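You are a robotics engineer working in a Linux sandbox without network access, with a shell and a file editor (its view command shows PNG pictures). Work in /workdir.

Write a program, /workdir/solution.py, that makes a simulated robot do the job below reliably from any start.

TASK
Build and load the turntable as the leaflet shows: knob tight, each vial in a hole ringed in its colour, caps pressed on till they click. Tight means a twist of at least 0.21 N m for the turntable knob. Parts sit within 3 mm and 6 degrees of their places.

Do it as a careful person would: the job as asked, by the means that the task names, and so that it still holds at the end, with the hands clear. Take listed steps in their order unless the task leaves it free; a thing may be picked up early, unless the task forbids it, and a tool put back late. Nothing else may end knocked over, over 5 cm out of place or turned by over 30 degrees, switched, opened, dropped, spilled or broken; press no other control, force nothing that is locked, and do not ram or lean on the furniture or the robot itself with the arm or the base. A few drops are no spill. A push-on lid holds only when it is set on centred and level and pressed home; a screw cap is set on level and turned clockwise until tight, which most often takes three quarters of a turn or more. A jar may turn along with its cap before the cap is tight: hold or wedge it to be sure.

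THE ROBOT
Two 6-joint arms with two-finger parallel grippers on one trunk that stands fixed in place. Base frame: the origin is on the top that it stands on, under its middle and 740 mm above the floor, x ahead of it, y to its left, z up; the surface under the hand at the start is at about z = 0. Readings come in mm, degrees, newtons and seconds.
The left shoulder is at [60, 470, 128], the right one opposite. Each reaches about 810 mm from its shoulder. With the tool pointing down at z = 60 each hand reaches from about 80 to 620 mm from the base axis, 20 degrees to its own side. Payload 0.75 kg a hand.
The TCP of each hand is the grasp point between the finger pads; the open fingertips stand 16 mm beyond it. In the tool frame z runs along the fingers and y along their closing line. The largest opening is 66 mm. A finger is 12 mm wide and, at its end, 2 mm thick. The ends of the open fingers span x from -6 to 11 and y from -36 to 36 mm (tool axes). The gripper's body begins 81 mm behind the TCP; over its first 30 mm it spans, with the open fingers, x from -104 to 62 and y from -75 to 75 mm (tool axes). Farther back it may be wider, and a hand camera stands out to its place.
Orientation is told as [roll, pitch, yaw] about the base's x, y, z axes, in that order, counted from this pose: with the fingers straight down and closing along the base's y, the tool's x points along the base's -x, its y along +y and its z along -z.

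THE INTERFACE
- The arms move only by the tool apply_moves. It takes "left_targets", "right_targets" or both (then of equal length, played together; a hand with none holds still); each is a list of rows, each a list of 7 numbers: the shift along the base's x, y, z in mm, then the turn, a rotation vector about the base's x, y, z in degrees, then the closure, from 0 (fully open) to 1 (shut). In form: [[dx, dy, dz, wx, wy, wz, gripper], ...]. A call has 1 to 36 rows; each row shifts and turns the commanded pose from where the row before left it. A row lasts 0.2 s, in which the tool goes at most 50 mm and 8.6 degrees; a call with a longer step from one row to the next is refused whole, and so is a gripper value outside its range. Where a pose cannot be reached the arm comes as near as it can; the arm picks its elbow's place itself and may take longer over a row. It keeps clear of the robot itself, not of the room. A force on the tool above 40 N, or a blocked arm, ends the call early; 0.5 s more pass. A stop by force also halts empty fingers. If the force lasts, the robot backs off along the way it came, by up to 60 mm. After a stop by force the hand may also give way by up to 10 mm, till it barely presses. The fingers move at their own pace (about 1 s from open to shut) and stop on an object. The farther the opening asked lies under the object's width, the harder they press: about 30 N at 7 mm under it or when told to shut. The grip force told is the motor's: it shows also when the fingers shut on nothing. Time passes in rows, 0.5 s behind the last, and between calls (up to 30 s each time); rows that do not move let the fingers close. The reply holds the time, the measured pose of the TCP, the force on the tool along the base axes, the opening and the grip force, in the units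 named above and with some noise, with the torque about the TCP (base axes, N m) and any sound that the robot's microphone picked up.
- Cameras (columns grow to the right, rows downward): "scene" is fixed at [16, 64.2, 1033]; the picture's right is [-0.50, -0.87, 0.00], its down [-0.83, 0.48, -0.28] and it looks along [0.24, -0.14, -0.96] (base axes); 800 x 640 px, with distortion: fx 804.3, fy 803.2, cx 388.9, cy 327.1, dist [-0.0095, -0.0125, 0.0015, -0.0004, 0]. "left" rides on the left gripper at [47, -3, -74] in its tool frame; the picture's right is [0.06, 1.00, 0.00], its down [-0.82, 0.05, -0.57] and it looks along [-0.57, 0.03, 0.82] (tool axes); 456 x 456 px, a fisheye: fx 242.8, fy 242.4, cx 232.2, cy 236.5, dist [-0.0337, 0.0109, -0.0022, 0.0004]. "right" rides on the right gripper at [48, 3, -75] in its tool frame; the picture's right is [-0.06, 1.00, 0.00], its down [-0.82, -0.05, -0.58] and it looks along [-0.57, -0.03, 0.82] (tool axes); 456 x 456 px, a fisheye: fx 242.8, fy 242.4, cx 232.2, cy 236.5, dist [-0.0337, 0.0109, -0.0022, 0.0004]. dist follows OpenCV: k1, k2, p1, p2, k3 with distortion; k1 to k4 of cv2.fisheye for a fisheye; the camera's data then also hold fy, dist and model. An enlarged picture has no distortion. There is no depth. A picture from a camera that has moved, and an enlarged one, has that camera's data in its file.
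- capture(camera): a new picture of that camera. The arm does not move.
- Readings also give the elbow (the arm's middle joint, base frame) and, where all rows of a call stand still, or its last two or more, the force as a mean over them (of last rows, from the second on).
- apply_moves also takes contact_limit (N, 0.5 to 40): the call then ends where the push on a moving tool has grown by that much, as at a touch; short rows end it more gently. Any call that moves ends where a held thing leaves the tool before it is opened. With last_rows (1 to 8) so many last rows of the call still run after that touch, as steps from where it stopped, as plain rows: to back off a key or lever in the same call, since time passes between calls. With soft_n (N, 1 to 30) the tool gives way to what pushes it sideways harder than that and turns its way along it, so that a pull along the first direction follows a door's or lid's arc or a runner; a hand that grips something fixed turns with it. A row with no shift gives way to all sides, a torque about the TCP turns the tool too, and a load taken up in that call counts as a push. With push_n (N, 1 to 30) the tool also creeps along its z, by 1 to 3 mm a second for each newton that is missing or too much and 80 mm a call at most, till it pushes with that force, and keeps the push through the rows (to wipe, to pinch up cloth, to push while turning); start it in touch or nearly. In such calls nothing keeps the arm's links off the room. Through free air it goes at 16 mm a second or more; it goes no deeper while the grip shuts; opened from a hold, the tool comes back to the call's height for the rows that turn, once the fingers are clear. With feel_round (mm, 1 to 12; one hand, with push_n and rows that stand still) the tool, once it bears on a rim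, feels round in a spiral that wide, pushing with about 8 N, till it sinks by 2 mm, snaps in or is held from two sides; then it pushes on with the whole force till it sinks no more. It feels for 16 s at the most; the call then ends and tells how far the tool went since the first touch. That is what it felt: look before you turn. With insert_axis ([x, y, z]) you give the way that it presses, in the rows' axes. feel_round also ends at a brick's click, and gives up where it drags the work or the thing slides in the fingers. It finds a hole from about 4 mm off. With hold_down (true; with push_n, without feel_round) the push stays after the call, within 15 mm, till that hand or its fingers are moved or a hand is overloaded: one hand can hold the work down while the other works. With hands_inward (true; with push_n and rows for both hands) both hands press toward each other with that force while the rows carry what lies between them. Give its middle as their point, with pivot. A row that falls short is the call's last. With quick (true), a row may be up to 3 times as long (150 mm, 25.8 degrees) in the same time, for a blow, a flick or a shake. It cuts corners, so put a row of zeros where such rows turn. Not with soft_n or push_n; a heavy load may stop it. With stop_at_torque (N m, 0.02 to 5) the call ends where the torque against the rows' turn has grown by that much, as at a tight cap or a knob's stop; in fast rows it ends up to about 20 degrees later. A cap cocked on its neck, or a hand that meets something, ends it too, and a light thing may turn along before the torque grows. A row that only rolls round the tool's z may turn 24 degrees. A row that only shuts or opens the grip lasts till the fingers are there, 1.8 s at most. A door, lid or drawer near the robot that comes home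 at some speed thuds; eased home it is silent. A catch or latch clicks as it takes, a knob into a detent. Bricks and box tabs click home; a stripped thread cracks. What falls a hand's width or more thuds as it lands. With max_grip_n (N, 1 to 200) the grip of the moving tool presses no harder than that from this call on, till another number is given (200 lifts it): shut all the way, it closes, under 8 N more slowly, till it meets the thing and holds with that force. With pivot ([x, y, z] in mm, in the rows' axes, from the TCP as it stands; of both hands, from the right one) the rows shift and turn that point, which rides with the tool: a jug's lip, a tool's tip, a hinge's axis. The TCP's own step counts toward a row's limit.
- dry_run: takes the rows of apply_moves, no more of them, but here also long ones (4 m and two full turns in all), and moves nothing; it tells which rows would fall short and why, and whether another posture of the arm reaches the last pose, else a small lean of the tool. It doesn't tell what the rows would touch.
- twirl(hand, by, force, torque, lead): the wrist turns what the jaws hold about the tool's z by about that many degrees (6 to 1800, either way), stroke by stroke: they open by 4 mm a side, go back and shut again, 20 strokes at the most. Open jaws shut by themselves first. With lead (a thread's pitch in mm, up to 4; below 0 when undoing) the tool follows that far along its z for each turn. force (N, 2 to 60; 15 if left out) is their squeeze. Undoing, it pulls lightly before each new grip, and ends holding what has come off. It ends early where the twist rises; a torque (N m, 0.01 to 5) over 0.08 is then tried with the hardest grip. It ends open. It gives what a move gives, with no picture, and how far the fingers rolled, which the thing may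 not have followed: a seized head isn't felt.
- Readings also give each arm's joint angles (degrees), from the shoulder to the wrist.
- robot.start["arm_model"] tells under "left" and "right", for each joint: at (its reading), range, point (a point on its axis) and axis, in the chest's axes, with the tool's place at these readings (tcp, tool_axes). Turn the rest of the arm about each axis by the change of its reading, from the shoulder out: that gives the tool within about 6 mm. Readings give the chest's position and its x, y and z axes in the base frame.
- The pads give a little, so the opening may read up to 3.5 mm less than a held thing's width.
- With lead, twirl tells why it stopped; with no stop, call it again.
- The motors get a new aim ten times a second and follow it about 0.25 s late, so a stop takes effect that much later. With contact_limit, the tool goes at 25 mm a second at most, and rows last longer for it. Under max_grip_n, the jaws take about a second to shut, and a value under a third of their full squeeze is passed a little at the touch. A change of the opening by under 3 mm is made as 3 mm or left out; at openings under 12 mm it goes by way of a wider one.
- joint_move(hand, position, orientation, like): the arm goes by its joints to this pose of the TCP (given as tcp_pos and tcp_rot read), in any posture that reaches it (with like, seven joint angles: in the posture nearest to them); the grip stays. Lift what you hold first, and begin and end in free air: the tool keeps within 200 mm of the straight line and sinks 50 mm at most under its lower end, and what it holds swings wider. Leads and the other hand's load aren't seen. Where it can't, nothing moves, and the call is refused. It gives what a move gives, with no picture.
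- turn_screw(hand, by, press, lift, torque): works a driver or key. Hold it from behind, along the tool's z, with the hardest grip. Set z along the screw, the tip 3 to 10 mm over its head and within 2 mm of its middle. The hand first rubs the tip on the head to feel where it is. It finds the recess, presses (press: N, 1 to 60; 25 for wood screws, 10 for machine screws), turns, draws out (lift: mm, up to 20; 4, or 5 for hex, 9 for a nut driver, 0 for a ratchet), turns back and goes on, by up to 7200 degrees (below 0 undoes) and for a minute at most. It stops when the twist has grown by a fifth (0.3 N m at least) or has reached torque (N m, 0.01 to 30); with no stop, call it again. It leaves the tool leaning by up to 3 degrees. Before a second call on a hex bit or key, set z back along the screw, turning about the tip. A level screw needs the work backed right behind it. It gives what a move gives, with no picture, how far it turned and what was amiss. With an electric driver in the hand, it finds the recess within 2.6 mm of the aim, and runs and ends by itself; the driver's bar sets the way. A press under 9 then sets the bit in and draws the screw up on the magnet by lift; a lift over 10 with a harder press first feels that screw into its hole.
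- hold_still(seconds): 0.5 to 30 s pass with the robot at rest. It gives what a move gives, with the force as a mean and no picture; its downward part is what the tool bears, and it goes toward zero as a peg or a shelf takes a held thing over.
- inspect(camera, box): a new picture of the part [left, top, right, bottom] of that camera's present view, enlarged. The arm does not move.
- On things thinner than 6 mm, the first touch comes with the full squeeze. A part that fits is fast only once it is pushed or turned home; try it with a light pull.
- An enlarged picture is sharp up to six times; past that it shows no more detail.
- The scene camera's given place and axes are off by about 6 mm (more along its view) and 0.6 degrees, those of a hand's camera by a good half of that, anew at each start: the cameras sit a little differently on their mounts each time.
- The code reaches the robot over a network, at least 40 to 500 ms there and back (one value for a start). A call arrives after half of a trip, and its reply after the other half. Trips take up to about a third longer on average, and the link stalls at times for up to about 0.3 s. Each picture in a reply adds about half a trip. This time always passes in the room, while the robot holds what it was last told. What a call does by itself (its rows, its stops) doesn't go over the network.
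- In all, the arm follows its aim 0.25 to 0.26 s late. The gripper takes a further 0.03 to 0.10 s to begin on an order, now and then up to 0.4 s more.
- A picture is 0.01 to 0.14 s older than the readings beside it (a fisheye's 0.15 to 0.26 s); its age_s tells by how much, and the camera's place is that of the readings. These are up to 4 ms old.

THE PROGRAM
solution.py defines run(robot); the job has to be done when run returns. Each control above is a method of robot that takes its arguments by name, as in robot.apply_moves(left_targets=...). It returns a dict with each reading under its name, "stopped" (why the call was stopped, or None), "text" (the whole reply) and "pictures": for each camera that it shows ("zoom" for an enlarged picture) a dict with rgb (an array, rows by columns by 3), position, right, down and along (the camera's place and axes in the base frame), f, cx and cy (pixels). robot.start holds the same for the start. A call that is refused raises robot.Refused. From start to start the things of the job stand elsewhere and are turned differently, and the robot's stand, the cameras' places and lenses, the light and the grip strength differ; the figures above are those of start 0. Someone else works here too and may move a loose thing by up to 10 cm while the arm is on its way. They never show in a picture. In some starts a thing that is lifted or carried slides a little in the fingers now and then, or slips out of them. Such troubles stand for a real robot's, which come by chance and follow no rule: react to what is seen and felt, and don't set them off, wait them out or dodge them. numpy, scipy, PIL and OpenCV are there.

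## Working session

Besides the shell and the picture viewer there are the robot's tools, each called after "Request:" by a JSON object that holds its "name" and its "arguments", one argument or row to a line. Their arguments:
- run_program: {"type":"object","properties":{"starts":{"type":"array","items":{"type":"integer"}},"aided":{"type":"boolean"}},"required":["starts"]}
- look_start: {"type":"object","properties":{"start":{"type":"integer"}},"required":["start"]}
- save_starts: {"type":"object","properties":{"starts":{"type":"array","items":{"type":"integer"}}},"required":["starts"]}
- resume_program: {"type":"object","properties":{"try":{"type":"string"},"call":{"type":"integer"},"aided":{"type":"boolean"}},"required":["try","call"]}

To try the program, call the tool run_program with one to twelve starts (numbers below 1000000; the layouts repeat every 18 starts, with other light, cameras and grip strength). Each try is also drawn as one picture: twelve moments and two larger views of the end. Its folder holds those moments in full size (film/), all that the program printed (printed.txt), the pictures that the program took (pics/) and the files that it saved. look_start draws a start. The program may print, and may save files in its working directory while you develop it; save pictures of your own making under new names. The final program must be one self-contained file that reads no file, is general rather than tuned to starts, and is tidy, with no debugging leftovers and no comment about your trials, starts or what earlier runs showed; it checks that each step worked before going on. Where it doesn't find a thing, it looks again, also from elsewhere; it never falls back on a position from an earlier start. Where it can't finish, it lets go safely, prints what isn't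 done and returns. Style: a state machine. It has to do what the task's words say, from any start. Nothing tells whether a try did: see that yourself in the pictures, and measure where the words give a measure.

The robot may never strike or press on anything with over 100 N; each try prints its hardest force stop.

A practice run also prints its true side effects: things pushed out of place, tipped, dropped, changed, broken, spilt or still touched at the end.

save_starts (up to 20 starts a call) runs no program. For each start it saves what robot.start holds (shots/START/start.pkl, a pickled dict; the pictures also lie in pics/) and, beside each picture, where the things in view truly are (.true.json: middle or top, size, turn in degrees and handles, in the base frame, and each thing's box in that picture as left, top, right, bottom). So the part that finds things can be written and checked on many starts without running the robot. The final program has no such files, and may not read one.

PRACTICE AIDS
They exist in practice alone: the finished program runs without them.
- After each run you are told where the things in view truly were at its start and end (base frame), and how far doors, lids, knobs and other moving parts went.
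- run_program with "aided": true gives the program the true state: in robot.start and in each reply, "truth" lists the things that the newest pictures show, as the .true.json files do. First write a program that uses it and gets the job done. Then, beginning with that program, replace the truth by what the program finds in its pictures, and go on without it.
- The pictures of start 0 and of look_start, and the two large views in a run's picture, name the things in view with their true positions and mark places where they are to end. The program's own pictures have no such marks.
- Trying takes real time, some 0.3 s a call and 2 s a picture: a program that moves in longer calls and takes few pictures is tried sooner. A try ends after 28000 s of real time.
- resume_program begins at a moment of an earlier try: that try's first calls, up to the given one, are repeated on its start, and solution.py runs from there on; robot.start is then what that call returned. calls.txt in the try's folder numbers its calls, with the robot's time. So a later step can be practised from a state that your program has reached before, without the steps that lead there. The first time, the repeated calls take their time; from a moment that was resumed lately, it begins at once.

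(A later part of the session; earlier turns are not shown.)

```bash
cd /workdir; sed -n 900,1400p solution.py
```

```text
        rows, self.lag = self.rows(path, stride)
        played = rows[:self.play(rows + self.rest(rest), **options)]
        if "on the row's line" in self.stopped:
            for row in np.array(played):
                aim = Pose(aim.p + row[:3], rot(row[3:6] * DEG) @ aim.R)
            way = row[:3] / (norm(row[:3]) + 1e-9)
            aim = aim.shifted(way * (way @ (self.reading.p - aim.p)))
            self.lag = np.clip(self.chain.joints(aim) - self.q, -2 * DEG, 2 * DEG)
        elif self.stopped:
            self.lag = np.zeros(6)
        return not self.stopped

    def line(self, target, start=None):
        """The joint angles along a straight line to a tool pose."""
        start = start or self.tool
        turn = rot_vector(target.R @ start.R.T)
        shares = np.linspace(0, 1, 2 + int(norm(target.p - start.p) / 20))[1:]
        return [self.joints(Pose(start.p + s * (target.p - start.p), rot(s * turn) @ start.R)) for s in shares]

    def nudge(self, shift):
        """Shift the aim slowly, wherever the tool has got to."""
        count = 1 + int(norm(shift) / 5)
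        self.play([[*map(float, shift / count), 0.0, 0.0, 0.0, self.closure]] * count + self.rest(2))

    def relax(self, weight=0.0):
        """Aim the joints at the middle of their play, so that the arm does not creep; the shoulder `weight` lower."""
        lag = self.lags(self.q).mean(0) + [0, weight, 0, 0, 0, 0]
        a, b = self.chain.pose(self.q + self.lag), self.chain.pose(self.q + lag)
        self.play([[*map(float, np.r_[b.p - a.p, rot_vector(b.R @ a.R.T) / DEG]), self.closure]])
        self.lag = lag

    def roll(self, angle, step=8 * DEG, **options):
        """Turn the last joint to an angle; a larger one is clockwise as seen from behind the hand."""
        angle *= self.chain.clockwise
        angles = np.linspace(self.q[5], angle, 2 + int(abs(angle - self.q[5]) / step))[1:]
        return self.follow([np.r_[self.q[:5], a] for a in angles], rest=1, **options)

    def press(self, push, rows, touching=False, **options):
        """Play rows while pushing down.  Once in touch, aim against the way the arm bends, lest the hand wander."""
        bend = self.chain.jacobian(self.q, self.reading([0, 0, TIP]))[:3, 1:5]
        axis = bend @ bend[2] if touching else UP
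        self.play(rows, push_n=push, insert_axis=(-axis / norm(axis)).tolist(), **options)
        self.lag = np.zeros(6) if self.stopped else self.lags(self.q).mean(0) + [0, DEG, 0, 0, 0, 0]

    def seek(self, push):
        """Feel round for a way down.  Where that runs out of time, it leaves the aim astray: set the aim anew."""
        self.press(push, self.rest(4), feel_round=3)
        if not self.stopped:
            self.read(self.robot.joint_move(hand=self.side, **self.here))
            self.lag = np.zeros(6)

    def grip(self, gap):
        self.closure = float(np.clip(1 - gap / FULL_GAP, 0, 1))
        self.play(self.rest(1))


# ---------------------------------------------------------------- calibration

@dataclass
class Sighting:
    arm: Arm
    q: np.ndarray
    disc: str
    seen: Pose              # the disc in the camera's frame
    weight: np.ndarray      # turns the error of its pose into units of the expected error


class Calibration:
    """Finds the arms' joint offsets and camera mounts from views of the two level discs."""

    DOUBT = np.r_[np.radians([.5, .5, .5, 2.5, 2.5, 2.5]), 3.5, 3.5, 3.5, np.radians([.3, .3, .3])]
    NOISE = np.r_[.3, .3, .4, np.radians([.15, .15, .15])]

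    def __init__(self, arms):
        self.arms, self.sightings, self.discs = arms, [], {}
        self.values = np.zeros((len(arms), 12))

    def add(self, arm, view, disc, fit):
        depth = np.r_[fit.pose.p - view.camera.p, 0, 0, 0] * (.006 if disc == 'base' else .002)
        covariance = 4 * np.linalg.inv(fit.firmness + 1e-6 * np.eye(6))
        covariance += np.diag(self.NOISE ** 2) + np.outer(depth, depth)
        weight = np.linalg.inv(np.linalg.cholesky(covariance))
        self.sightings.append(Sighting(arm, arm.q, disc, view.camera.inv @ fit.pose, weight))

    def count(self, arm):
        return sum(s.arm is arm for s in self.sightings)

    def mount(self, arm, values):
        return Pose(arm.told_mount.p + values[6:9], rot(values[9:]) @ arm.told_mount.R)

    def solve(self, moves):
        """Fit, given the sightings before which their disc was moved: cost, values, disc poses."""
        values, places, keys = self.values.copy(), {}, []
        for index, sighting in enumerate(self.sightings):
            keys.append((sighting.disc, sum(m <= index for m in moves if self.sightings[m].disc == sighting.disc)))
        order = sorted(set(keys))
        for _ in range(4):
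            jacobian = [np.eye(values.size, values.size + 3 * len(order)) / np.tile(self.DOUBT, len(values))[:, None]]
            errors = [(values / self.DOUBT).ravel()]
            for sighting, key in zip(self.sightings, keys):
                arm, which = sighting.arm, self.arms.index(sighting.arm)
                q = sighting.q + values[which, :6]
                tool = arm.chain.pose(q)
                camera = tool @ self.mount(arm, values[which])
                disc = camera @ sighting.seen
                place = places.setdefault(key, disc.levelled(0))
                block = np.zeros((6, jacobian[0].shape[1]))
                block[:, 12 * which:12 * which + 12] = np.hstack([
                    arm.chain.jacobian(q, disc.p), np.vstack([tool.R, 0 * EYE]),
                    np.vstack([np.cross(tool.R.T, disc.p - camera.p).T, tool.R])])
                block[[0, 1, 5], values.size + 3 * order.index(key) + np.arange(3)] = -1
                jacobian.append(sighting.weight @ block)
                errors.append(sighting.weight @ np.r_[disc.p - place.p, rot_vector(disc.R @ place.R.T)])
            jacobian, errors = np.vstack(jacobian), np.concatenate(errors)
            step = np.linalg.lstsq(jacobian, -errors, rcond=None)[0]
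            values += step[:values.size].reshape(values.shape)
            for key, (x, y, turn) in zip(order, step[values.size:].reshape(-1, 3)):
                places[key] = Pose(places[key].p + [x, y, 0], rot_z(turn) @ places[key].R)
        return errors @ errors, values, {key[0]: places[key] for key in order}

    def update(self):
        """Apply the best fit; where it is poor, allow that a disc was moved between two views."""
        moves, best = [], self.solve([])
        while best[0] > 50 + 8 * len(self.sightings) and len(moves) < min(4, len(self.sightings) - 1):
            trials = {m: self.solve(moves + [m]) for m in range(1, len(self.sightings)) if m not in moves}
            moves.append(min(trials, key=lambda m: trials[m][0]))
            best = trials[moves[-1]]
        _, self.values, self.discs = best
        for arm, values in zip(self.arms, self.values):
            arm.offsets, arm.mount = values[:6], self.mount(arm, values)


# ---------------------------------------------------------------- what is where

NEEDED = dict(spacer=3, plate=1, knob=1, cap=6, **dict.fromkeys(VIALS, 2))
CERTAIN = 2.0                           # the likeness of a part that was examined closely
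PATIENCE = 12                           # troubles with one place, after which it is given up
TABLE = np.array([[x, y, 0.0] for x in range(-30, 650, 50) for y in range(-560, 420, 50) if x < 480 or y < 250])
NEARBY = np.vstack([polar(radius, around(count)) for radius, count in ((0, 1), (50, 6), (100, 12), (140, 16))])
BORDER, CLUTTER_TOP = 385.0, 125.0      # so far left of the leaflet's middle, a neighbour's things begin
WALL = 210.0                            # and so far behind its lower edge, the wall
MAST_FOOT, MAST_AXIS, MAST_R = np.array([0, 0, 66.0]), np.array([-.317, 0, .948]), 40.0       # the robot's trunk

# Balls that cover the hand, in the tool frame: x, y, z, radius (a finger's y counts from its pad).
FINGER_BALLS = np.array([[-1, 1, 15, 1.2], [7, 1, 15, 1.2], [-3, 2, 7, 2], [8, 2, 7, 2], [-5, 3.5, -3, 3.5],
                         [9, 3.5, -3, 3.5], [-9, 6, -18, 6], [11, 6, -18, 6], [-13, 10, -38, 10],
                         [17, 10, -38, 10], [-15, 11, -58, 12], [18, 11, -58, 12]], float)
BODY_BALLS = np.array([[x, y, -95, 17] for x in (-16, 16) for y in (-62, -30, 0, 30, 62)]
                      + [[50, 0, -82, 16], [-55, 0, -122, 26], [-82, 0, -118, 30], [0, 0, -140, 42],
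                         [0, 0, -200, 42]], float)


@dataclass(eq=False)
class Part:
    kind: str
    pose: Pose              # of the spot under its middle
    likeness: float = 1.0
    posture: int = UPRIGHT
    failures: int = 0

    def __post_init__(self):
        if self.kind != 'plate' and self.posture != LYING:
            self.pose = Pose(self.pose.p)

    @property
    def middle(self):
        return self.pose(UP * middle_height(self.kind, self.posture))

    @property
    def propped(self):
        """Whether the part is the plate, and rests on something else than the table."""
        return self.kind == 'plate' and (self.pose.p[2] > 3 or self.pose.tilt > 2.5 * DEG)

    def posts(self):
        """Upright cylinders that cover the part: x, y, radius, top."""
        radius, height, (x, y, z) = RADIUS[self.kind], HEIGHT[self.kind], self.pose.p
        if self.posture == LYING:
            points = self.pose(np.linspace(-1, 1, 4)[:, None] * [max(0, height / 2 - .7 * radius), 0, 0])
            return [[x, y, 1.1 * radius, z + 2 * radius] for x, y, _ in points]
        rim = z + PLATE_THICK + DISC_R * np.sin(self.pose.tilt)
        return [[x, y, radius, z + height]] + [[x, y, DISC_R, rim]] * (self.kind == 'plate')


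@dataclass(eq=False)
class Slot:
    """A place on the turntable: what belongs there, and where, in the turntable's frame."""
    kind: str
    place: np.ndarray
    name: str
    begun: bool = False     # the part is there, but not yet fast
    filled: bool = False
    clicked: bool = False   # a cap that was pressed, and was heard to take
    doubtful: bool = False  # the vial under a cap may lean
    misses: int = 0         # looks in a row at which the part did not show
    failures: int = 0

    @property
    def given_up(self):
        return self.failures >= PATIENCE


def from_mast(points):
    """The vectors to points from the nearest places on the trunk's axis."""
    return points - MAST_FOOT - np.maximum(0, (points - MAST_FOOT) @ MAST_AXIS)[..., None] * MAST_AXIS


def part_balls(kind, posture):
    """Balls that cover a part, in the frame of the spot under it."""
    if kind == 'plate':
        return np.c_[np.vstack([polar(DISC_R - 4, around(24), 4), polar(45, around(12), 4)]), np.full(36, 4)]
    return np.c_[body(kind, resting(kind, posture), 4, HEIGHT[kind] - 4, RADIUS[kind] - 4)[::2], np.full(16, 4)]


def hand_balls(gap):
    fingers = [(FINGER_BALLS + [0, gap / 2, 0, 0]) * [1, side, 1, 1] for side in (-1, 1)]
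    return np.vstack(fingers + [BODY_BALLS])


class World:
    """Where things were last seen, and how far a hand is from them."""

    def __init__(self, shoulders):
        self.base = self.leaflet = self.colours = self.last_seen = None
        self.leaflet_doubt = 15.0
        self.parts, self.slots, self.wood = [], [], set()
        self.phantoms = []      # parts that seemed to be there, but that the fingers did not find
        self.fixed = [[0, 0, 44, 70]]
        for x, y, _ in shoulders:
            self.fixed += [[x, y, 105, 14], [x, y, 66, 160]]

    def of_kind(self, kind):
        return [part for part in self.parts if part.kind == kind]

    def seat(self, slot):
        return self.base @ Pose(slot.place)

    def lay_out(self):
        """List the turntable's places in the order of the leaflet."""
        holes = [(index + 1, colour, hole_place(index)) for index, colour in enumerate(self.colours) if colour]
        self.slots = [Slot('spacer', pin_place(index), f'spacer {index + 1}') for index in range(3)]
        self.slots += [Slot('plate', UP * PLATE_SEAT, 'hole plate'), Slot('knob', UP * (PLATE_SEAT + HUB_TOP), 'knob')]
        self.slots += [Slot(colour, flat(place, BASE_TOP), f'vial in hole {number}') for number, colour, place in holes]
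        self.slots += [Slot('cap', flat(place, CAP_SEAT), f'cap in hole {number}') for number, _, place in holes]

    def has(self, kind):
        return any(slot.filled and slot.kind == kind for slot in self.slots)

    def vial_at(self, slot):
        """The place of the vial in the same hole as a place; None where that is not in a hole."""
        return next((s for s in self.slots if s.kind in VIALS and norm((s.place - slot.place)[:2]) < 1), None)

    def next_slot(self):
        """The next place to fill.  Only a vial or a cap that was given up may be passed over."""
        for slot in self.slots:
            if slot.filled or (slot.kind == 'cap' and not self.vial_at(slot).filled):
                continue
            if not slot.given_up:
                return slot
            if not self.vial_at(slot):
                break
        return None

    def lacking(self):
        """The kinds of which fewer loose parts are known than are still needed."""
        return [kind for kind in NEEDED if len(self.of_kind(kind))
                < sum(slot.kind == kind and not (slot.begun or slot.filled or slot.given_up) for slot in self.slots)]

    def off_limits(self, point, eye=None):
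        """Whether a point is the neighbour's, or lies under the leaflet, or behind it as seen from an eye."""
        if self.leaflet is None:
            return False
        line = self.leaflet.inv(np.linspace(point, point if eye is None else eye, 40))
        return line[0, 0] > WALL - 20 or line[0, 1] > BORDER - 15 or self.leaflet_gap(line).min() < 0

    def leaflet_gap(self, points):
        """How far points (in the leaflet's frame) are from the leaflet, or from the neighbour's."""
        depth, across, z = np.moveaxis(points, -1, 0)
        beside = np.minimum(np.abs(across) - LEAFLET_HALF, BORDER - across)
        before = z * np.cos(LEAFLET_SLOPE + DEG) - depth * np.sin(LEAFLET_SLOPE + DEG)
        return np.max([beside, before, z - LEAFLET_TOP], axis=0) - self.leaflet_doubt

    def level(self, point, margin=0.0):
        """The height of the table or the disc that is under a point."""
        discs = [(self.base, PLATE_SEAT + PLATE_THICK if self.has('plate') else BASE_TOP)]
        discs += [(part.pose, PLATE_THICK) for part in self.of_kind('plate')]
        return max([top for disc, top in discs if disc and norm((point - disc.p)[:2]) < DISC_R + margin], default=0.0)

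    def on_disc(self, point):
        return self.level(point, 5) > 0

    def note(self, kind, pose, likeness):
        """Enter a part that was seen, or bring its entry up to date."""
        for part in self.of_kind(kind):
            if norm(part.pose.p - pose.p) < 2 * RADIUS[kind] + 4:
                if likeness > part.likeness - .15:
                    part.pose, part.likeness = pose, max(likeness, part.likeness)
                return
        self.parts.append(Part(kind, pose, likeness))

    def lose(self, part):
        self.parts = [other for other in self.parts if other is not part]
        self.last_seen = flat(part.pose.p)

    def room(self, points, without=None):
        """How far points of the table are from all that stands on it, leaving out a part or slot."""
        posts = self.posts(without)
        room = (norm(points[:, None, :2] - posts[:, :2]) - posts[:, 2]).min(1)
        if self.leaflet is None:
            return room
        local = self.leaflet.inv(points)
        return np.min([room, -local[:, 0], BORDER - 30 - local[:, 1]], axis=0)

    def free_spots(self, kind, near, without=None):
        """Places on the table with room for a part and the fingers, the nearest to a point first."""
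        grid = np.array([[x, y, 0.0] for x in range(130, 460, 25) for y in range(-420, 330, 25)])
        grid = grid[self.room(grid, without) > (DISC_R + 12 if kind == 'plate' else RADIUS[kind] + 35)]
        return [Pose(point) for point in grid[norm(grid - flat(near)).argsort()]]

    def posts(self, without=None):
        """Everything but the leaflet as upright cylinders (x, y, radius, top), leaving out a part or slot."""
        posts = self.fixed + [[x, y, 8, RACK_TOP + 5] for x, y in self.wood]
        posts += [post for part in self.parts if part is not without for post in part.posts()]
        if self.base is None:
            return np.array(posts, float)
        x, y, _ = self.base.p
        if not isinstance(without, Slot):
            posts.append([x, y, DISC_R, PLATE_SEAT + PLATE_THICK if self.has('plate') else BASE_TOP])
        elif without.kind in ('plate', 'knob'):
            return np.array(posts, float)
        posts += [[x, y, 8, 40], [x, y, 4, SPINDLE_TOP]]
        for slot in self.slots:
            x, y, z = self.seat(slot).p
            if isinstance(without, Slot) and norm((slot.place - without.place)[:2]) < 1:
                continue
            if slot.kind == 'spacer':
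                posts.append([x, y, 3, PIN_TOP])
            if slot.filled or slot.begun:
                posts.append([x, y, RADIUS[slot.kind], z + HEIGHT[slot.kind]])
        return np.array(posts, float)

    def posts_round(self, part):
        """The posts that may be in the way of a hand that takes a part: not those that it rests on."""
        posts = self.posts(part)
        return posts[posts[:, 3] > part.pose.p[2]]

    def clearance(self, tools, balls, posts):
        """For each tool pose, the smallest gap between the balls and anything but the table.

        A gap to the trunk counts for less, since the robot keeps its own distance from that.
        """
        points = np.array([tool(balls[:, :3]) for tool in tools])
        middle = points.reshape(-1, 3).mean(0)
        posts = posts[norm(posts[:, :2] - middle[:2]) - posts[:, 2] < norm(points - middle).max() + 80]
        side = norm(points[..., None, :2] - posts[:, :2]) - posts[:, 2]
        above = points[..., None, 2] - posts[:, 3]
        gaps = np.where((side > 0) & (above > 0), np.hypot(side, above), np.maximum(side, above))
        gaps = np.minimum(gaps.min(2, initial=80), .4 * (norm(from_mast(points)) - MAST_R) + .6 * balls[:, 3])
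        if self.leaflet is not None:
            local = self.leaflet.inv(points)
            clutter = np.maximum(BORDER - local[..., 1], local[..., 2] - CLUTTER_TOP)
            gaps = np.min([gaps, self.leaflet_gap(local), clutter, self.leaflet.p[0] + WALL - points[..., 0]], axis=0)
        return (gaps - balls[:, 3]).min(1)


# ---------------------------------------------------------------- planning

LEANS = np.radians([0, 10, 19, 27, 34, 40, -10, -19])
GRIP_HEIGHT = dict(spacer=10.0, knob=11.0, cap=9.0, plate=12.0, **dict.fromkeys(VIALS, 29.0))
HOVER = 45.0                            # the hand looks at a part from this far above its grasp
LEAVE = 38.0                            # and must be able to rise this far from where it puts one
SPARE = 40.0                            # a turntable is drawn so near that the hand could rise this much more
BRUSH = 15.0                            # what it costs that the hand may brush past something
OPEN, LOOSE = 16.0, 8.0                 # the fingers' opening beyond a part's width, to take it and to leave it


def tool_axes(yaw, lean):
    return rot_z(yaw) @ rot([0, -lean, 0]) @ DOWN


def grasp(kind, lean):
    """The tool's pose in the frame of the part that it holds."""
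    axes = tool_axes(0, lean)
    return Pose(UP * GRIP_HEIGHT[kind] - axes @ [0 if kind == 'knob' else 2.5, 0, 10], axes)


def low_grasp(kind, posture, yaw, lean, height):
    """The tool's pose over the spot of a fallen part, the pads at a height along the part."""
    axes = tool_axes(yaw, lean)
    tool = Pose(resting(kind, posture)(UP * height) - axes @ [2.5, 0, 12], axes)
    return tool.raised(max(0, 1.5 - tool(FINGER)[:, 2].min()))


def turning_grasps(kind, posture):
    """Grasps with which the hand clears the table both before and after a quarter turn of the part."""
    return [low_grasp(kind, posture, yaw * DEG, lean * DEG, GRIP_HEIGHT[kind])
            for yaw, lean in ((0, -40), (0, -35), (180, 50), (180, 55))]


def stance_cost(world, arm, tool, gap, posts, rise, least=1.0):
    """How awkward a tool pose is, with the way up from it; infinite where it will not do."""
    if not (arm.reaches(tool) and arm.reaches(tool.raised(rise))):
        return np.inf
    room = world.clearance([tool.raised(h) for h in np.linspace(0, rise, 4)], hand_balls(gap), posts).min()
    q, cramp = arm.joints(tool), arm.cramp(tool)
    if room < least or cramp > 9:
        return np.inf
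    posture = (q[5] / 2) ** 2 + q[3] ** 2 + (max(0, 35 - q[2] / DEG) / 15) ** 2
    return (max(0, 14 - room) / 4) ** 2 + BRUSH * (room < 1) + posture + 2 * cramp


@dataclass
class Plan:
    """One hand's way to take a part."""
    cost: float
    arm: Arm
    hand: Pose                  # the tool, in the frame of the spot under the part
    width: float                # of the part between the fingers
    posture: int = UPRIGHT      # in which the part is to be put down
    after: Pose = Pose()        # the frame that will then be the spot under it
    play: float = OPEN          # the fingers' opening beyond the width
    least: float = 1.0          # the room that the hand must have; under 0 it may brush past things

    def rate(self, world, spot, posts, rise):
        return stance_cost(world, self.arm, spot @ self.hand, self.width + self.play, posts, rise, self.least)


def best_first(ways):
    return sorted((plan for plan in ways if np.isfinite(plan.cost)), key=lambda plan: plan.cost)


def spun(index):
    return Pose(R=rot_z(around(24)[index]))


def spins(world, arm, goal, hand, gap, posts, rise):
    """The cost of a grasp at a pose, for each of 24 turns about the upright."""
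    return np.array([stance_cost(world, arm, goal @ spun(index) @ hand, gap, posts, rise) for index in range(24)])


def plans(world, arms, part, goal, slot=None):
    """The ways to bring an upright part to a goal with one grasp."""
    kind, width, found = part.kind, 2 * RADIUS[part.kind], []
    posts_here, posts_there = world.posts_round(part), world.posts(slot or part)
    for arm, lean in itertools.product(arms, [0] if slot and kind == 'knob' else LEANS):
        if max(norm((pose.p - arm.chain.shoulder)[:2]) for pose in (part.pose, goal)) > 600 + 200 * abs(lean):
            continue
        hand = grasp(kind, lean)
        take = spins(world, arm, part.pose, hand, width + OPEN, posts_here, HOVER)
        if np.isfinite(take.min()):
            put = spins(world, arm, goal, hand, width + LOOSE, posts_there, HOVER)
            costs = take + (put if slot and kind == 'plate' else put.min()) + (lean / (20 * DEG)) ** 2
            found.append(Plan(costs.min(), arm, spun(costs.argmin()) @ hand, width))
    return best_first(found)


def salvage_plans(world, arms, part):
    """The ways to take a fallen or hemmed-in part: to turn it a quarter toward upright, or just to get it clear."""
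    kind, posture, width, posts = part.kind, part.posture, 2 * RADIUS[part.kind], world.posts_round(part)
    after = resting(kind, posture) @ resting(kind, posture - 1).inv
    turns = {UPRIGHT: [], LYING: [0, 12] if kind == 'spacer' else [0], INVERTED: range(24)}[posture]
    grasps = [(0, spun(turn) @ hand, width, posture - 1, spun(turn) @ after)
              for turn in turns for hand in turning_grasps(kind, posture)]
    for turn, lean in itertools.product(range(0, 24, 6 if posture == LYING else 1), LEANS):
        hand = low_grasp(kind, posture, around(24)[turn], lean, HEIGHT[kind] / 2)
        by_its_ends = posture == LYING and turn % 12
        grasps.append((7 + (lean / (30 * DEG)) ** 2, hand, HEIGHT[kind] if by_its_ends else width, posture, Pose()))
    ways = [Plan(extra + 4 * (play < OPEN), arm, *details, play, -3.5)
            for arm, play, (extra, *details) in itertools.product(arms, (OPEN, LOOSE), grasps)]
    for plan in ways:
        plan.cost += plan.rate(world, part.pose, posts, HOVER)
    return best_first(ways)


def stances(world, arms, slot, play=LOOSE, unlike=None):
    """The ways to get the fingers round a part that stands in its place; if need be, crosswise to another way."""
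    found, posts, width = [], world.posts(slot), 2 * RADIUS[slot.kind]
    likeness = 20 * np.sin(around(24) - np.arctan2(*unlike.hand.R[1::-1, 1])) ** 2 if unlike else 0
    for arm, lean in itertools.product(arms, [0] if slot.kind == 'knob' else LEANS):
        hand = grasp(slot.kind, lean)
        costs = spins(world, arm, world.seat(slot), hand, width + play, posts, LEAVE)
        costs += likeness + (lean / (20 * DEG)) ** 2
        found.append(Plan(costs.min(), arm, spun(costs.argmin()) @ hand, width, play=play))
    return best_first(found)


def within_reach(arm, tool):
    """The pose itself, or the first one toward the shoulder that the arm reaches."""
    inward = -polar(8, arm.heading(tool.p))
    for _ in range(30):
        if arm.reaches(tool, 0):
            break
        tool = tool.shifted(inward)
    return tool


def shortfall(world, arm, spare):
    """The shift of the turntable toward a shoulder that lets the hand work the knob, with height to spare."""
    over = flat(world.base.p, PLATE_SEAT + HUB_TOP + HOVER + spare)
    tool = Pose(over, rot_z(arm.heading(over))) @ grasp('knob', 0)
    return within_reach(arm, tool).p - tool.p
```

```bash
cd /workdir; sed -n 1400,1900p solution.py
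```

```text
def dragging_plans(world, arms, hub):
    """The ways to draw the turntable into a hand's reach by the plate's hub; short and free ones first."""
    ways = stances(world, arms, hub, OPEN)
    for plan in ways:
        shift = shortfall(world, plan.arm, SPARE)
        room = world.room(world.base.p + np.outer(np.linspace(.25, 1, 4), shift), hub).min() - DISC_R
        plan.cost += plan.rate(world, world.seat(hub).shifted(shift), world.posts(hub), LEAVE)
        plan.cost += norm(shift) / 10 + max(0, 8 - room)
    return best_first(ways)


def route(world, arm, target, balls):
    """The lowest clear way to a tool pose, as a list of joint angles."""
    start, posts = arm.tool, world.posts()
    ends = world.clearance([start, target], balls, posts)
    best = (-np.inf, None)
    for detour, level in itertools.product((0, 150), (0, 100, 135, 175, 230, 300)):
        corners = [within_reach(arm, tool.raised(max(0, level - tool.p[2]))) for tool in (start, target)]
        middle = [arm.joints(tool) for tool in corners]
        if detour:
            half = arm.pose(np.mean(middle, 0))
            middle.insert(1, arm.joints(half.shifted(-polar(detour, arm.heading(half.p)))))
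        path = (arm.line(corners[0])[:-1] + middle + arm.line(target, corners[1])) if level or detour else middle[1:]
        tools = [arm.pose(q) for a, b in zip([arm.q] + path, path)
                 for q in np.linspace(a, b, 2 + int(norm(b - a) / (3 * DEG)))[1:]]
        away = np.array([[norm(tool.p - end.p) for end in (start, target)] for tool in tools])
        needed = np.minimum(22, (ends - 2 + .12 * away).min(1))
        lowest = np.array([(tool(balls[:, :3])[:, 2] - balls[:, 3]).min() for tool in tools])
        spare = np.min([world.clearance(tools, balls, posts) - needed, lowest - np.minimum(25, .2 * away.min(1))])
        if spare >= 0:
            return path
        best = max(best, (spare, path), key=lambda entry: entry[0])
    return best[1]


def viewpoint(world, arm, point, distance, balls, roll=0.0, lean=0.0, aside=(38.0, 0.0)):
    """A tool pose that shows a point above the fingers, as near the wished roll and lean as can be."""
    posts, options = world.posts(), []
    for turn, tip, further in itertools.product(np.radians(np.arange(-150, 151, 15)), LEANS, (0, 40)):
        cost = ((turn - roll) / (45 * DEG)) ** 2 + ((tip - lean) / (15 * DEG)) ** 2 + further / 30
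        options.append((cost, turn, tip, further))
    for _, turn, tip, further in sorted(options):
        axes = tool_axes(arm.heading(point) + turn, tip)
        tool = Pose(point - axes @ [*aside, distance + further], axes)
        if arm.reaches(tool) and arm.cramp(tool) < 1 and world.clearance([tool], balls, posts)[0] > 28:
            return tool
    return None


# ---------------------------------------------------------------- the robot in its room

class Trouble(Exception):
    """A step did not work out."""


class Cell:
    """The two arms and what they know of the table: moving about, and looking for things."""

    def __init__(self, robot):
        self.robot = robot
        self.arms = [Arm(robot, 'left'), Arm(robot, 'right')]
        self.world = World([arm.chain.shoulder for arm in self.arms])
        self.calibration = Calibration(self.arms)
        self.parked, self.examined = set(), []
        self.held, self.active = None, self.arms[0]

    def balls(self, arm):
        balls = hand_balls(max(arm.gap, FULL_GAP * (1 - arm.closure)))
        if self.held and self.held.arm is arm:
            load = part_balls(self.held.kind, self.held.posture)
            balls = np.vstack([balls, np.c_[self.held.pose(load[:, :3]), load[:, 3]]])
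        return balls

    def park(self, arm):
        if arm not in self.parked:
            heading = -np.sign(arm.chain.shoulder[1]) * 5 * DEG
            spot = Pose(flat(arm.chain.shoulder, 250) + polar(190, heading), tool_axes(heading, 0))
            arm.follow(route(self.world, arm, spot, self.balls(arm)), rest=0)
            self.parked.add(arm)

    def travel(self, arm, tool):
        for other in self.arms:
            if other is not arm:
                self.park(other)
        self.parked.discard(arm)
        self.active = arm
        arrived = arm.follow(route(self.world, arm, tool, self.balls(arm)), rest=5)
        if not (arrived or arm.stopped == OUT_OF_REACH and norm(arm.tool.p - tool.p) < 25):
            raise Trouble(f'the {arm.side} arm did not arrive ({arm.stopped})')

    def nearest(self, point):
        return min(self.arms, key=lambda arm: norm((point - arm.chain.shoulder)[:2]))

    def look_at(self, arm, point, distance, **wishes):
        """A view of a point, or None where the arm cannot get one."""
        tool = viewpoint(self.world, arm, point, distance, self.balls(arm), **wishes)
        if tool is None:
            return None
        self.travel(arm, tool)
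        return arm.look()

    def scene(self):
        """The scene camera's view.  The arms are dark, so the brighter of two pictures shows what they hid in one."""
        for arm in self.arms:
            self.park(arm)
        picture = self.robot.capture(camera='scene')['pictures']['scene']
        return View(dict(picture, rgb=np.maximum(picture['rgb'], self.robot.start['pictures']['scene']['rgb'])))

    def spot_discs(self, view, middle, half, slack):
        """Look for the base and the loose plate in a view: the fits, by name."""
        world, fits = self.world, {}
        base = search_base(view, middle, half, slack)
        if base and abs(base.pose.p[2]) < 40:
            fits['base'], world.base = base, base.pose.levelled(0)
        plate = search_plate(view, middle, half, slack, colours=world.colours)
        if plate and abs(plate[0].pose.p[2]) < 40:
            fits['plate'], world.colours = plate
            world.parts = [p for p in world.parts if p.kind != 'plate'] + [Part('plate', plate[0].pose.levelled(0))]
        return fits

    def disc(self, name):
        """The pose of the base or of the loose plate, or None."""
        return self.world.base if name == 'base' else next((p.pose for p in self.world.of_kind('plate')), None)

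    def spot_lost_plate(self, view, middle):
        """Look for the plate with a calibrated camera; after a fall it may lean on something."""
        for z, slack in ((0, 5), (15, 12), (30, 12), (50, 12)):
            found = search_plate(view, middle, 260, slack, z, self.world.colours)
            if found:
                self.world.parts.append(Part('plate', found[0].pose))
                return

    def scout(self, name):
        """Look down on the table from high up, here and there, until a disc shows."""
        for x, roll in ((280, 0), (200, 50), (330, -50)):
            points = [np.array([x, y, 0.0]) for y in (220, -100, 60, 360, -300)]
            for point in [self.world.last_seen] * bool(self.world.slots) + points:
                if self.disc(name) is not None:
                    return
                view = self.look_at(self.nearest(point), point, 240, roll=roll * DEG)
                if view is not None and self.world.slots:
                    self.spot_lost_plate(view, point)
                elif view is not None:
                    self.spot_discs(view, point, 260, 5)

    def sight(self, arm, name, roll, lean, distance):
        """Take one calibration view of a disc."""
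        point = flat(self.disc(name).p, BASE_TOP if name == 'base' else PLATE_THICK)
        view = self.look_at(arm, point, distance, roll=roll * DEG, lean=lean * DEG)
        if view is None:
            return
        for disc, fit in self.spot_discs(view, point, 220, 5).items():
            if fit.count > (125 if disc == 'base' else 200):
                self.calibration.add(arm, view, disc, fit)
        if self.calibration.sightings:
            self.calibration.update()

    def spot_leaflet(self, scene):
        """Place the leaflet roughly.  The scene camera's word counts only where a hand's camera does not deny it."""
        world, base = self.world, self.world.base.p
        world.leaflet = Pose(base + [DISC_R + 30, 0, 0])        # until it shows, keep clear of all behind the base
        view = self.look_at(self.nearest(base), flat(base, BASE_TOP), 150)
        near, far = view and search_leaflet(view, base), search_leaflet(scene, base)
        if near and far and norm(near.p - far.p) > 75:
            far = None
        world.leaflet = far or near or world.leaflet

    def sight_leaflet(self):
        """Measure the leaflet's lower corners, since parts may stand close to it."""
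        world, middles = self.world, []
        for side in (-1, 1, -1):
            if len(middles) == 2:
                break
            point = world.leaflet([20, side * (LEAFLET_HALF - 30), 35])
            view = self.look_at(self.nearest(point), point, 150)
            middle = view and (fit_corner(view, world.leaflet, side)
                               or fit_corner(view, search_leaflet(view, world.base.p), side))
            if middle:
                middles = [other for other in middles if norm(other.p - middle.p) < 20] + [middle]
                world.leaflet = Pose(np.mean([m.p for m in middles], 0), rot_z(np.mean([m.yaw for m in middles])))
        world.leaflet_doubt = (15.0, 9.0, 5.0)[len(middles)]

    def note(self, view):
        """Enter all the loose things that a view shows."""
        view = self.mask(view)
        for kind in MARKS:
            for pose, likeness in search_parts(view, kind):
                if not (self.world.off_limits(pose.p, view.camera.p) or self.world.on_disc(pose.p)):
                    self.world.note(kind, pose, likeness)
        self.world.wood |= {(8 * round(x / 8), 8 * round(y / 8)) for x, y, _ in search_wood(view)}

    def mask(self, view):
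        """A copy of a view without the parts that are on the turntable or in the hand."""
        view = view.copy()
        for slot in self.world.slots:
            if slot.filled and slot.kind != 'plate' and not (slot.kind == 'spacer' and self.world.has('plate')):
                view.hide(body(slot.kind, self.world.seat(slot), low=20 if slot.kind in VIALS else 0), 3)
        if self.held and self.held.kind != 'plate':
            view.hide(body(self.held.kind, self.held.place), 4)
        return view

    def examine(self, arm, wide, kind, point, known=None):
        """Take a close look at a point: the part of this kind that is there, however it lies, or None.

        Faint edges will do where they agree with a part that is known from another view.
        """
        level = self.world.level(point)
        fit, posture = recognise(arm.zoom(wide, point, 75), kind, point, level)
        agrees = known and known.posture == posture and norm(fit.pose.p - known.pose.p) < 4
        found = fit.share > (.33 if agrees else .72 if level else .5) and fit.count > 40
        return Part(kind, fit.pose.levelled(level), CERTAIN, posture) if found else None

    def probe(self, arm, wide):
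        """Examine whatever in a view may be one of the missing parts."""
        world, view = self.world, self.mask(wide)
        for part in world.parts:
            view.hide(body(part.kind, part.pose @ resting(part.kind, part.posture)), 3)
        for kind in MARKS:
            for pixel in search_hints(view, kind) if kind in world.lacking() else ():
                points = [view.ground(pixel, z + 9) for z in (PLATE_SEAT + PLATE_THICK, BASE_TOP, PLATE_THICK, 0)]
                point = next((p for p in points if abs(world.level(p) + 9 - p[2]) < 1), points[-1])
                if kind not in world.lacking() or world.off_limits(point, view.camera.p) or any(
                        norm((other.pose.p - point)[:2]) < 10 and other.kind == kind
                        for other in world.of_kind(kind) + world.phantoms + self.examined):
                    continue
                self.examined.append(Part(kind, Pose(point)))
                part = self.examine(arm, wide, kind, point)
                if part:
                    world.parts.append(part)

    def sweep(self, points, roll=0.0, distance=175.0, enough=lambda: False):
        """Look over the table, until each of the points has been in plain view or enough is found."""
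        world, self.examined = self.world, []
        points = np.array([p for p in points if not world.off_limits(p) and not world.on_disc(p)
                           and all(norm(p[:2] - post[:2]) > post[2] for post in world.fixed)])
        while len(points) and not enough():
            arm = min(self.arms, key=lambda a: (a in self.parked, a.side))
            mine = points[[self.nearest(p + [0, -60, 0]) is arm for p in points]]
            if not len(mine):
                arm, mine = self.nearest(points[0] + [0, -60, 0]), points
            first = mine[norm(mine - arm.tool.p).argmin()]
            middle = mine[norm(mine - first) < 130].mean(0)
            view = self.look_at(arm, middle, distance, roll=roll)
            done = norm(points - first) < 1
            if view is not None:
                self.note(view)
                self.probe(arm, view)
                margin = np.vstack([polar(22, around(6), 0), UP * 45])
                done |= [view.shows(p + margin).all() and norm(p - view.camera.p) < 340
                         and not world.off_limits(p, view.camera.p) for p in points]
            points = points[~done]


# ---------------------------------------------------------------- taking and putting

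# Height above the table at which the foot of a part first meets what guides it.
ENTRY = dict(spacer=PIN_TOP, plate=SPINDLE_TOP, knob=SPINDLE_TOP, cap=BASE_TOP + 45,
             **dict.fromkeys(VIALS, PLATE_SEAT + PLATE_THICK))
ABOVE_ALL = 90.0                        # a part carried this high passes over the loaded turntable
BESIDE = 6.0                            # a held part this far off to the side has missed its place
TOUCH = 11.0                            # N; a push that has grown by this much is a contact


@dataclass
class Held:
    arm: Arm
    kind: str
    pose: Pose          # of the spot that is to be under the part, in the tool frame
    width: float        # between the fingers
    posture: int        # in which it is to be put down
    spin: int = 0       # how it is to stand turned in its place
    refusals: int = 0   # spots on the table where it could not be stood

    @property
    def place(self):
        return self.arm.tool @ self.pose


def slides(kind, pose, axes):
    """Poses that a held part may have slid into: swung between the pads, and turned or shifted along its axis."""
    pads = Pose(pose(UP * GRIP_HEIGHT[kind]), axes)
    moves = [Pose(R=rot_z(turn * DEG)) for turn in range(-32, 33, 8)] if kind == 'plate' else [
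        Pose(UP * shift) for shift in (0, -4, 4)]
    return [pads @ Pose(R=rot([0, tip * DEG, 0])) @ move @ pads.inv @ pose for tip in (0, -10, 10) for move in moves]


class Hands(Cell):
    """What the hands do with the parts."""

    def __init__(self, robot):
        super().__init__(robot)
        self.watcher = None     # the arm that last had a view of the whole turntable, if nothing went wrong since

    def shape(self, kind):
        return plate_shape(self.world.colours) if kind == 'plate' else SHAPES[kind]

    def locate(self, arm, part):
        """The exact pose of a loose part near where it was last seen, or None."""
        view = arm.look()
        self.note(view)
        if part.kind == 'plate':
            spread = [9, 9, 9, 5, 5, 3] if part.propped else [9, 9, 1.5, .5, .5, 3]
            fit = fit_shape(view, self.shape('plate'), part.pose, spread, 5)
            return fit.pose if fit.share > .7 else None
        poses = [pose for pose, _ in search_parts(view, part.kind) if norm(pose.p - part.pose.p) < 16]
        if poses and part.posture == UPRIGHT and part.kind != 'knob':       # a knob looks much the same upside down
            close = arm.zoom(view, poses[0]([0, 0, HEIGHT[part.kind] / 2]), 70)
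            fit = fit_shape(close, SHAPES[part.kind], poses[0], [3, 3, .8, .3, .3, .01], 1.5)
            if fit.share > .68:
                return Pose(fit.pose.p)
        seen = self.examine(arm, view, part.kind, part.middle, part)
        if seen is None:
            return None
        if part.kind == 'spacer' and seen.pose.R[:, 0] @ part.pose.R[:, 0] < 0:
            seen.pose = seen.pose @ spun(12)
        if seen.posture != part.posture or abs(wrap(seen.pose.yaw - part.pose.yaw)) > 20 * DEG:
            part.pose, part.likeness, part.posture = seen.pose, seen.likeness, seen.posture
            raise Trouble(f'the {part.kind} lies otherwise than it seemed to')
        return seen.pose

    def approach(self, arm, tool):
        """Move gently along a line.  A stop may come from the joints' friction; only one that repeats is a touch."""
        for _ in range(4):
            before = arm.tool.p
            if arm.follow(arm.line(tool), stride=6, rest=5, contact_limit=TOUCH):
                return True
            if norm(arm.tool.p - before) < 1 and norm(arm.tool.p - tool.p) > 3:
                break
        return norm(arm.tool.p - tool.p) < 3

    def settle(self, arm, tool, tolerance):
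        """Bring the finger pads to a tool pose; False if something is in the way."""
        for attempt in range(6):
            if not self.approach(arm, tool):
                return False
            error = arm.tool([0, 0, 10]) - tool([0, 0, 10])
            if norm(error * [1, 1, .6]) < tolerance + .15 * attempt:
                break
        return True

    def holds(self, arm, width):
        return -5 < arm.gap - width < 2.5

    def take(self, plan, part):
        world, arm, kind = self.world, plan.arm, part.kind
        arm.closure = 0.0
        self.travel(arm, (part.pose @ plan.hand).raised(HOVER))
        pose = self.locate(arm, part)
        if pose is None:
            world.lose(part)
            raise Trouble(f'the {kind} is not where it was')
        part.pose = pose if part.propped else pose.levelled(part.pose.p[2])
        tool = pose @ plan.hand
        if np.isinf(plan.rate(world, pose, world.posts_round(part), HOVER - 15)):
            raise Trouble(f'no room for the hand at the {kind}')
        arm.closure = 1 - (plan.width + plan.play) / FULL_GAP
        arm.follow([arm.joints(tool.raised(HOVER - 12))])
        if not (self.approach(arm, tool.raised(5)) and self.settle(arm, tool, 1.1)):
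            raise Trouble(f'the hand did not get down to the {kind}')
        arm.grip(0)
        if not self.holds(arm, plan.width):
            if arm.gap < 5:
                world.lose(part)
                world.phantoms.append(part)
            raise Trouble(f'the fingers missed the {kind}')
        hold = plan.hand.inv @ plan.after
        if part.posture == UPRIGHT:
            hold = arm.tool.inv @ pose
            hold = Pose(hold.p, swing(hold.R[:, 2], hold.R[:, 2] * [1, 0, 1] / norm(hold.R[::2, 2])) @ hold.R)
            hold.p[1] -= hold([0, 0, GRIP_HEIGHT[kind]])[1]
        self.held = Held(arm, kind, hold, plan.width, plan.posture)
        world.parts.remove(part)
        self.rise(arm)
        self.check_hold()

    def check_hold(self):
        if not self.holds(self.held.arm, self.held.width):
            raise Trouble(f'the {self.held.kind} slipped out of the fingers')

    def measure_hold(self, wide):
        """Bring the held part's pose in the hand up to date, as it may have slid."""
        held, arm = self.held, self.held.arm
        guess = held.place
        view = wide if held.kind == 'plate' else arm.zoom(wide, guess([0, 0, HEIGHT[held.kind] / 2]), 60)
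        across = arm.tool.R[:, 1]
        axes = np.c_[np.cross(across, guess.R[:, 2]), across, guess.R[:, 2]]
        spread = [2, .7, 2, 1, 5, 2 if held.kind == 'plate' else .01]
        fit = fit_shape(view, self.shape(held.kind), guess, spread, 2.5, axes)
        if fit.share <= .5:
            fits = [fit_shape(view, self.shape(held.kind), slid, spread, 2.5, axes)
                    for slid in slides(held.kind, guess, axes)]
            fit = max([fit] + [other for other in fits if other.share > .7], key=lambda other: other.share)
        if fit.share > .5:
            held.pose = arm.tool.inv @ fit.pose

    def track(self, view, reach):
        """Bring the turntable's pose up to date, from the base's rim or the mounted plate; False if it is not there."""
        world, view = self.world, self.mask(view)
        lift = Pose(UP * PLATE_SEAT * world.has('plate'))
        shape = plate_shape(world.colours, mounted=True) if world.has('plate') else base_shape
        guess = world.base if reach < 3 else world.base.levelled(0)
        fit = fit_shape(view, shape, guess @ lift, [6, 6, 1.2, .35, .35, 3], reach)
        turned = not world.has('plate') and abs(wrap(arrow_angle(view, fit.pose, 75, BASE_TOP) or 0)) > 6 * DEG
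        if turned or fit.share < (.6 if fit.count > 50 else .75) or fit.count < 30:
            return False
        world.base = fit.pose @ lift.inv
        return True

    def overview(self, arm, axes):
        """Look at the whole turntable, the hand turned about as it will be for the work; find it anew if need be."""
        world = self.world
        lean = np.arcsin(axes[:, 2] @ np.cross(axes[:, 1], UP))
        roll = wrap(np.arctan2(-axes[0, 1], axes[1, 1]) - arm.heading(world.base.p))
        top = PLATE_SEAT if world.has('plate') else BASE_TOP
        for distance, turn in ((125, 0), (125, 0), (220, 0), (125, 1), (260, -1), (125, -1)):
            view = self.look_at(arm, flat(world.base.p, top), distance, roll=roll + turn, lean=lean)
            if view is None:
                continue
            if distance < 200 and self.track(view, 5):
                self.watcher = arm
                return
            if world.has('plate'):
                fit, _ = search_plate(view, world.base.p, 160, 1, PLATE_SEAT, world.colours) or (None, None)
            else:
                fit = search_base(view, world.base.p, 160, 1)
            if fit:
                world.base = fit.pose.levelled(0)
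        raise Trouble('the turntable is not to be seen')

    def base_is_under(self, view):
        """Whether the dark base shows through the holes of the held plate where it should, and only there."""
        place = self.held.place
        points = place(np.vstack([hole_place(index) + polar(r, around(12)) for index in range(8) for r in (3, 7)]))
        pixels = view.pixel(points[view.shows(points)])
        radius = norm((view.ground(pixels, BASE_TOP) - self.world.base.p)[:, :2])
        dark = view.sample(pixels).max(1) < .55 * view.level
        inside, outside = dark[(radius > 45) & (radius < 76)], dark[radius > 95]
        return (~inside).sum() <= .3 * len(inside) and outside.sum() <= .3 * len(outside)

    def land(self, arm, hold, goal, tolerance):
        """Bring a pose in the tool frame down through a goal.  The shoulder alone does that, as joints stick."""
        ideal = arm.joints(goal @ hold.inv)
        sink = np.eye(6)[1] / -arm.chain.jacobian(ideal, goal.p)[2, 1]
        for attempt in range(20):
            q, height = arm.q, arm.tool(hold.p)[2] - goal.p[2]
            for _ in range(2):
                q = q + sink * ((arm.pose(q) @ hold).p[2] - goal.p[2])
            landing = arm.pose(q) @ hold
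            miss, turn = (goal.p - landing.p)[:2], norm(rot_vector(goal.R @ landing.R.T))
            if norm(miss) < tolerance + .06 * attempt and turn < 1.3 * DEG and height < 7:
                break
            if turn > 1.3 * DEG or norm(miss) > 3 or height < 1:
                target = ideal - 8 * sink
            else:
                target = arm.q + sink * (height - 4.5) * (height >= 7)
                wrist = arm.chain.jacobian(q, landing.p)[:2, 3:5]
                step = np.linalg.solve(wrist, miss)
                target[3:5] += np.where(norm(wrist.T) * np.abs(step) > .22, step, 0)
            arm.follow([target], rest=5)
        arm.follow([q + 3 * sink], stride=3, contact_limit=TOUCH + 3)

    def spin_costs(self, goal, slot=None):
        """The cost of putting the held part down, for each turn of the goal; for a fallen one, with the next grasp."""
        world, held, posts = self.world, self.held, self.world.posts(slot)
        costs = spins(world, held.arm, goal, held.pose.inv, held.width + LOOSE, posts, LEAVE)
        if slot and slot.kind == 'plate':
            costs[1:] = np.inf
        if held.posture != UPRIGHT and np.isfinite(costs.min()):
            costs += np.min([spins(world, held.arm, goal, hand, 2 * RADIUS[held.kind] + OPEN, posts, HOVER)
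                             for hand in turning_grasps(held.kind, held.posture)], axis=0)
        return costs

    def entry(self, slot):
        """The pose in which the held part begins to be guided into its place."""
        return (self.world.seat(slot) @ spun(self.held.spin)).raised(ENTRY[slot.kind] - slot.place[2])

    def carry(self, pose):
        """Carry the held part to a pose: the view from there."""
        arm = self.held.arm
        self.travel(arm, within_reach(arm, pose @ self.held.pose.inv))
        self.check_hold()
        return arm.look()

    def bring(self, slot):
        """Carry the held part to above all that stands on the turntable, and see that this is still there."""
        held = self.held
        for overviews in range(3):
            costs = self.spin_costs(self.world.seat(slot), slot)
            if np.isinf(costs.min()):
                raise Trouble(f'the hand cannot bring the {slot.name} to its place')
            held.spin = costs.argmin()
            view = self.carry(self.entry(slot).raised(ABOVE_ALL - ENTRY[slot.kind]))
            if slot.kind == 'plate':
                self.measure_hold(view)
                if not self.base_is_under(view):
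                    raise Trouble('the base is not under the plate')
            if slot.kind == 'plate' or self.track(view, 5) or overviews == 2:
                return
            self.overview(held.arm, held.arm.tool.R)
```

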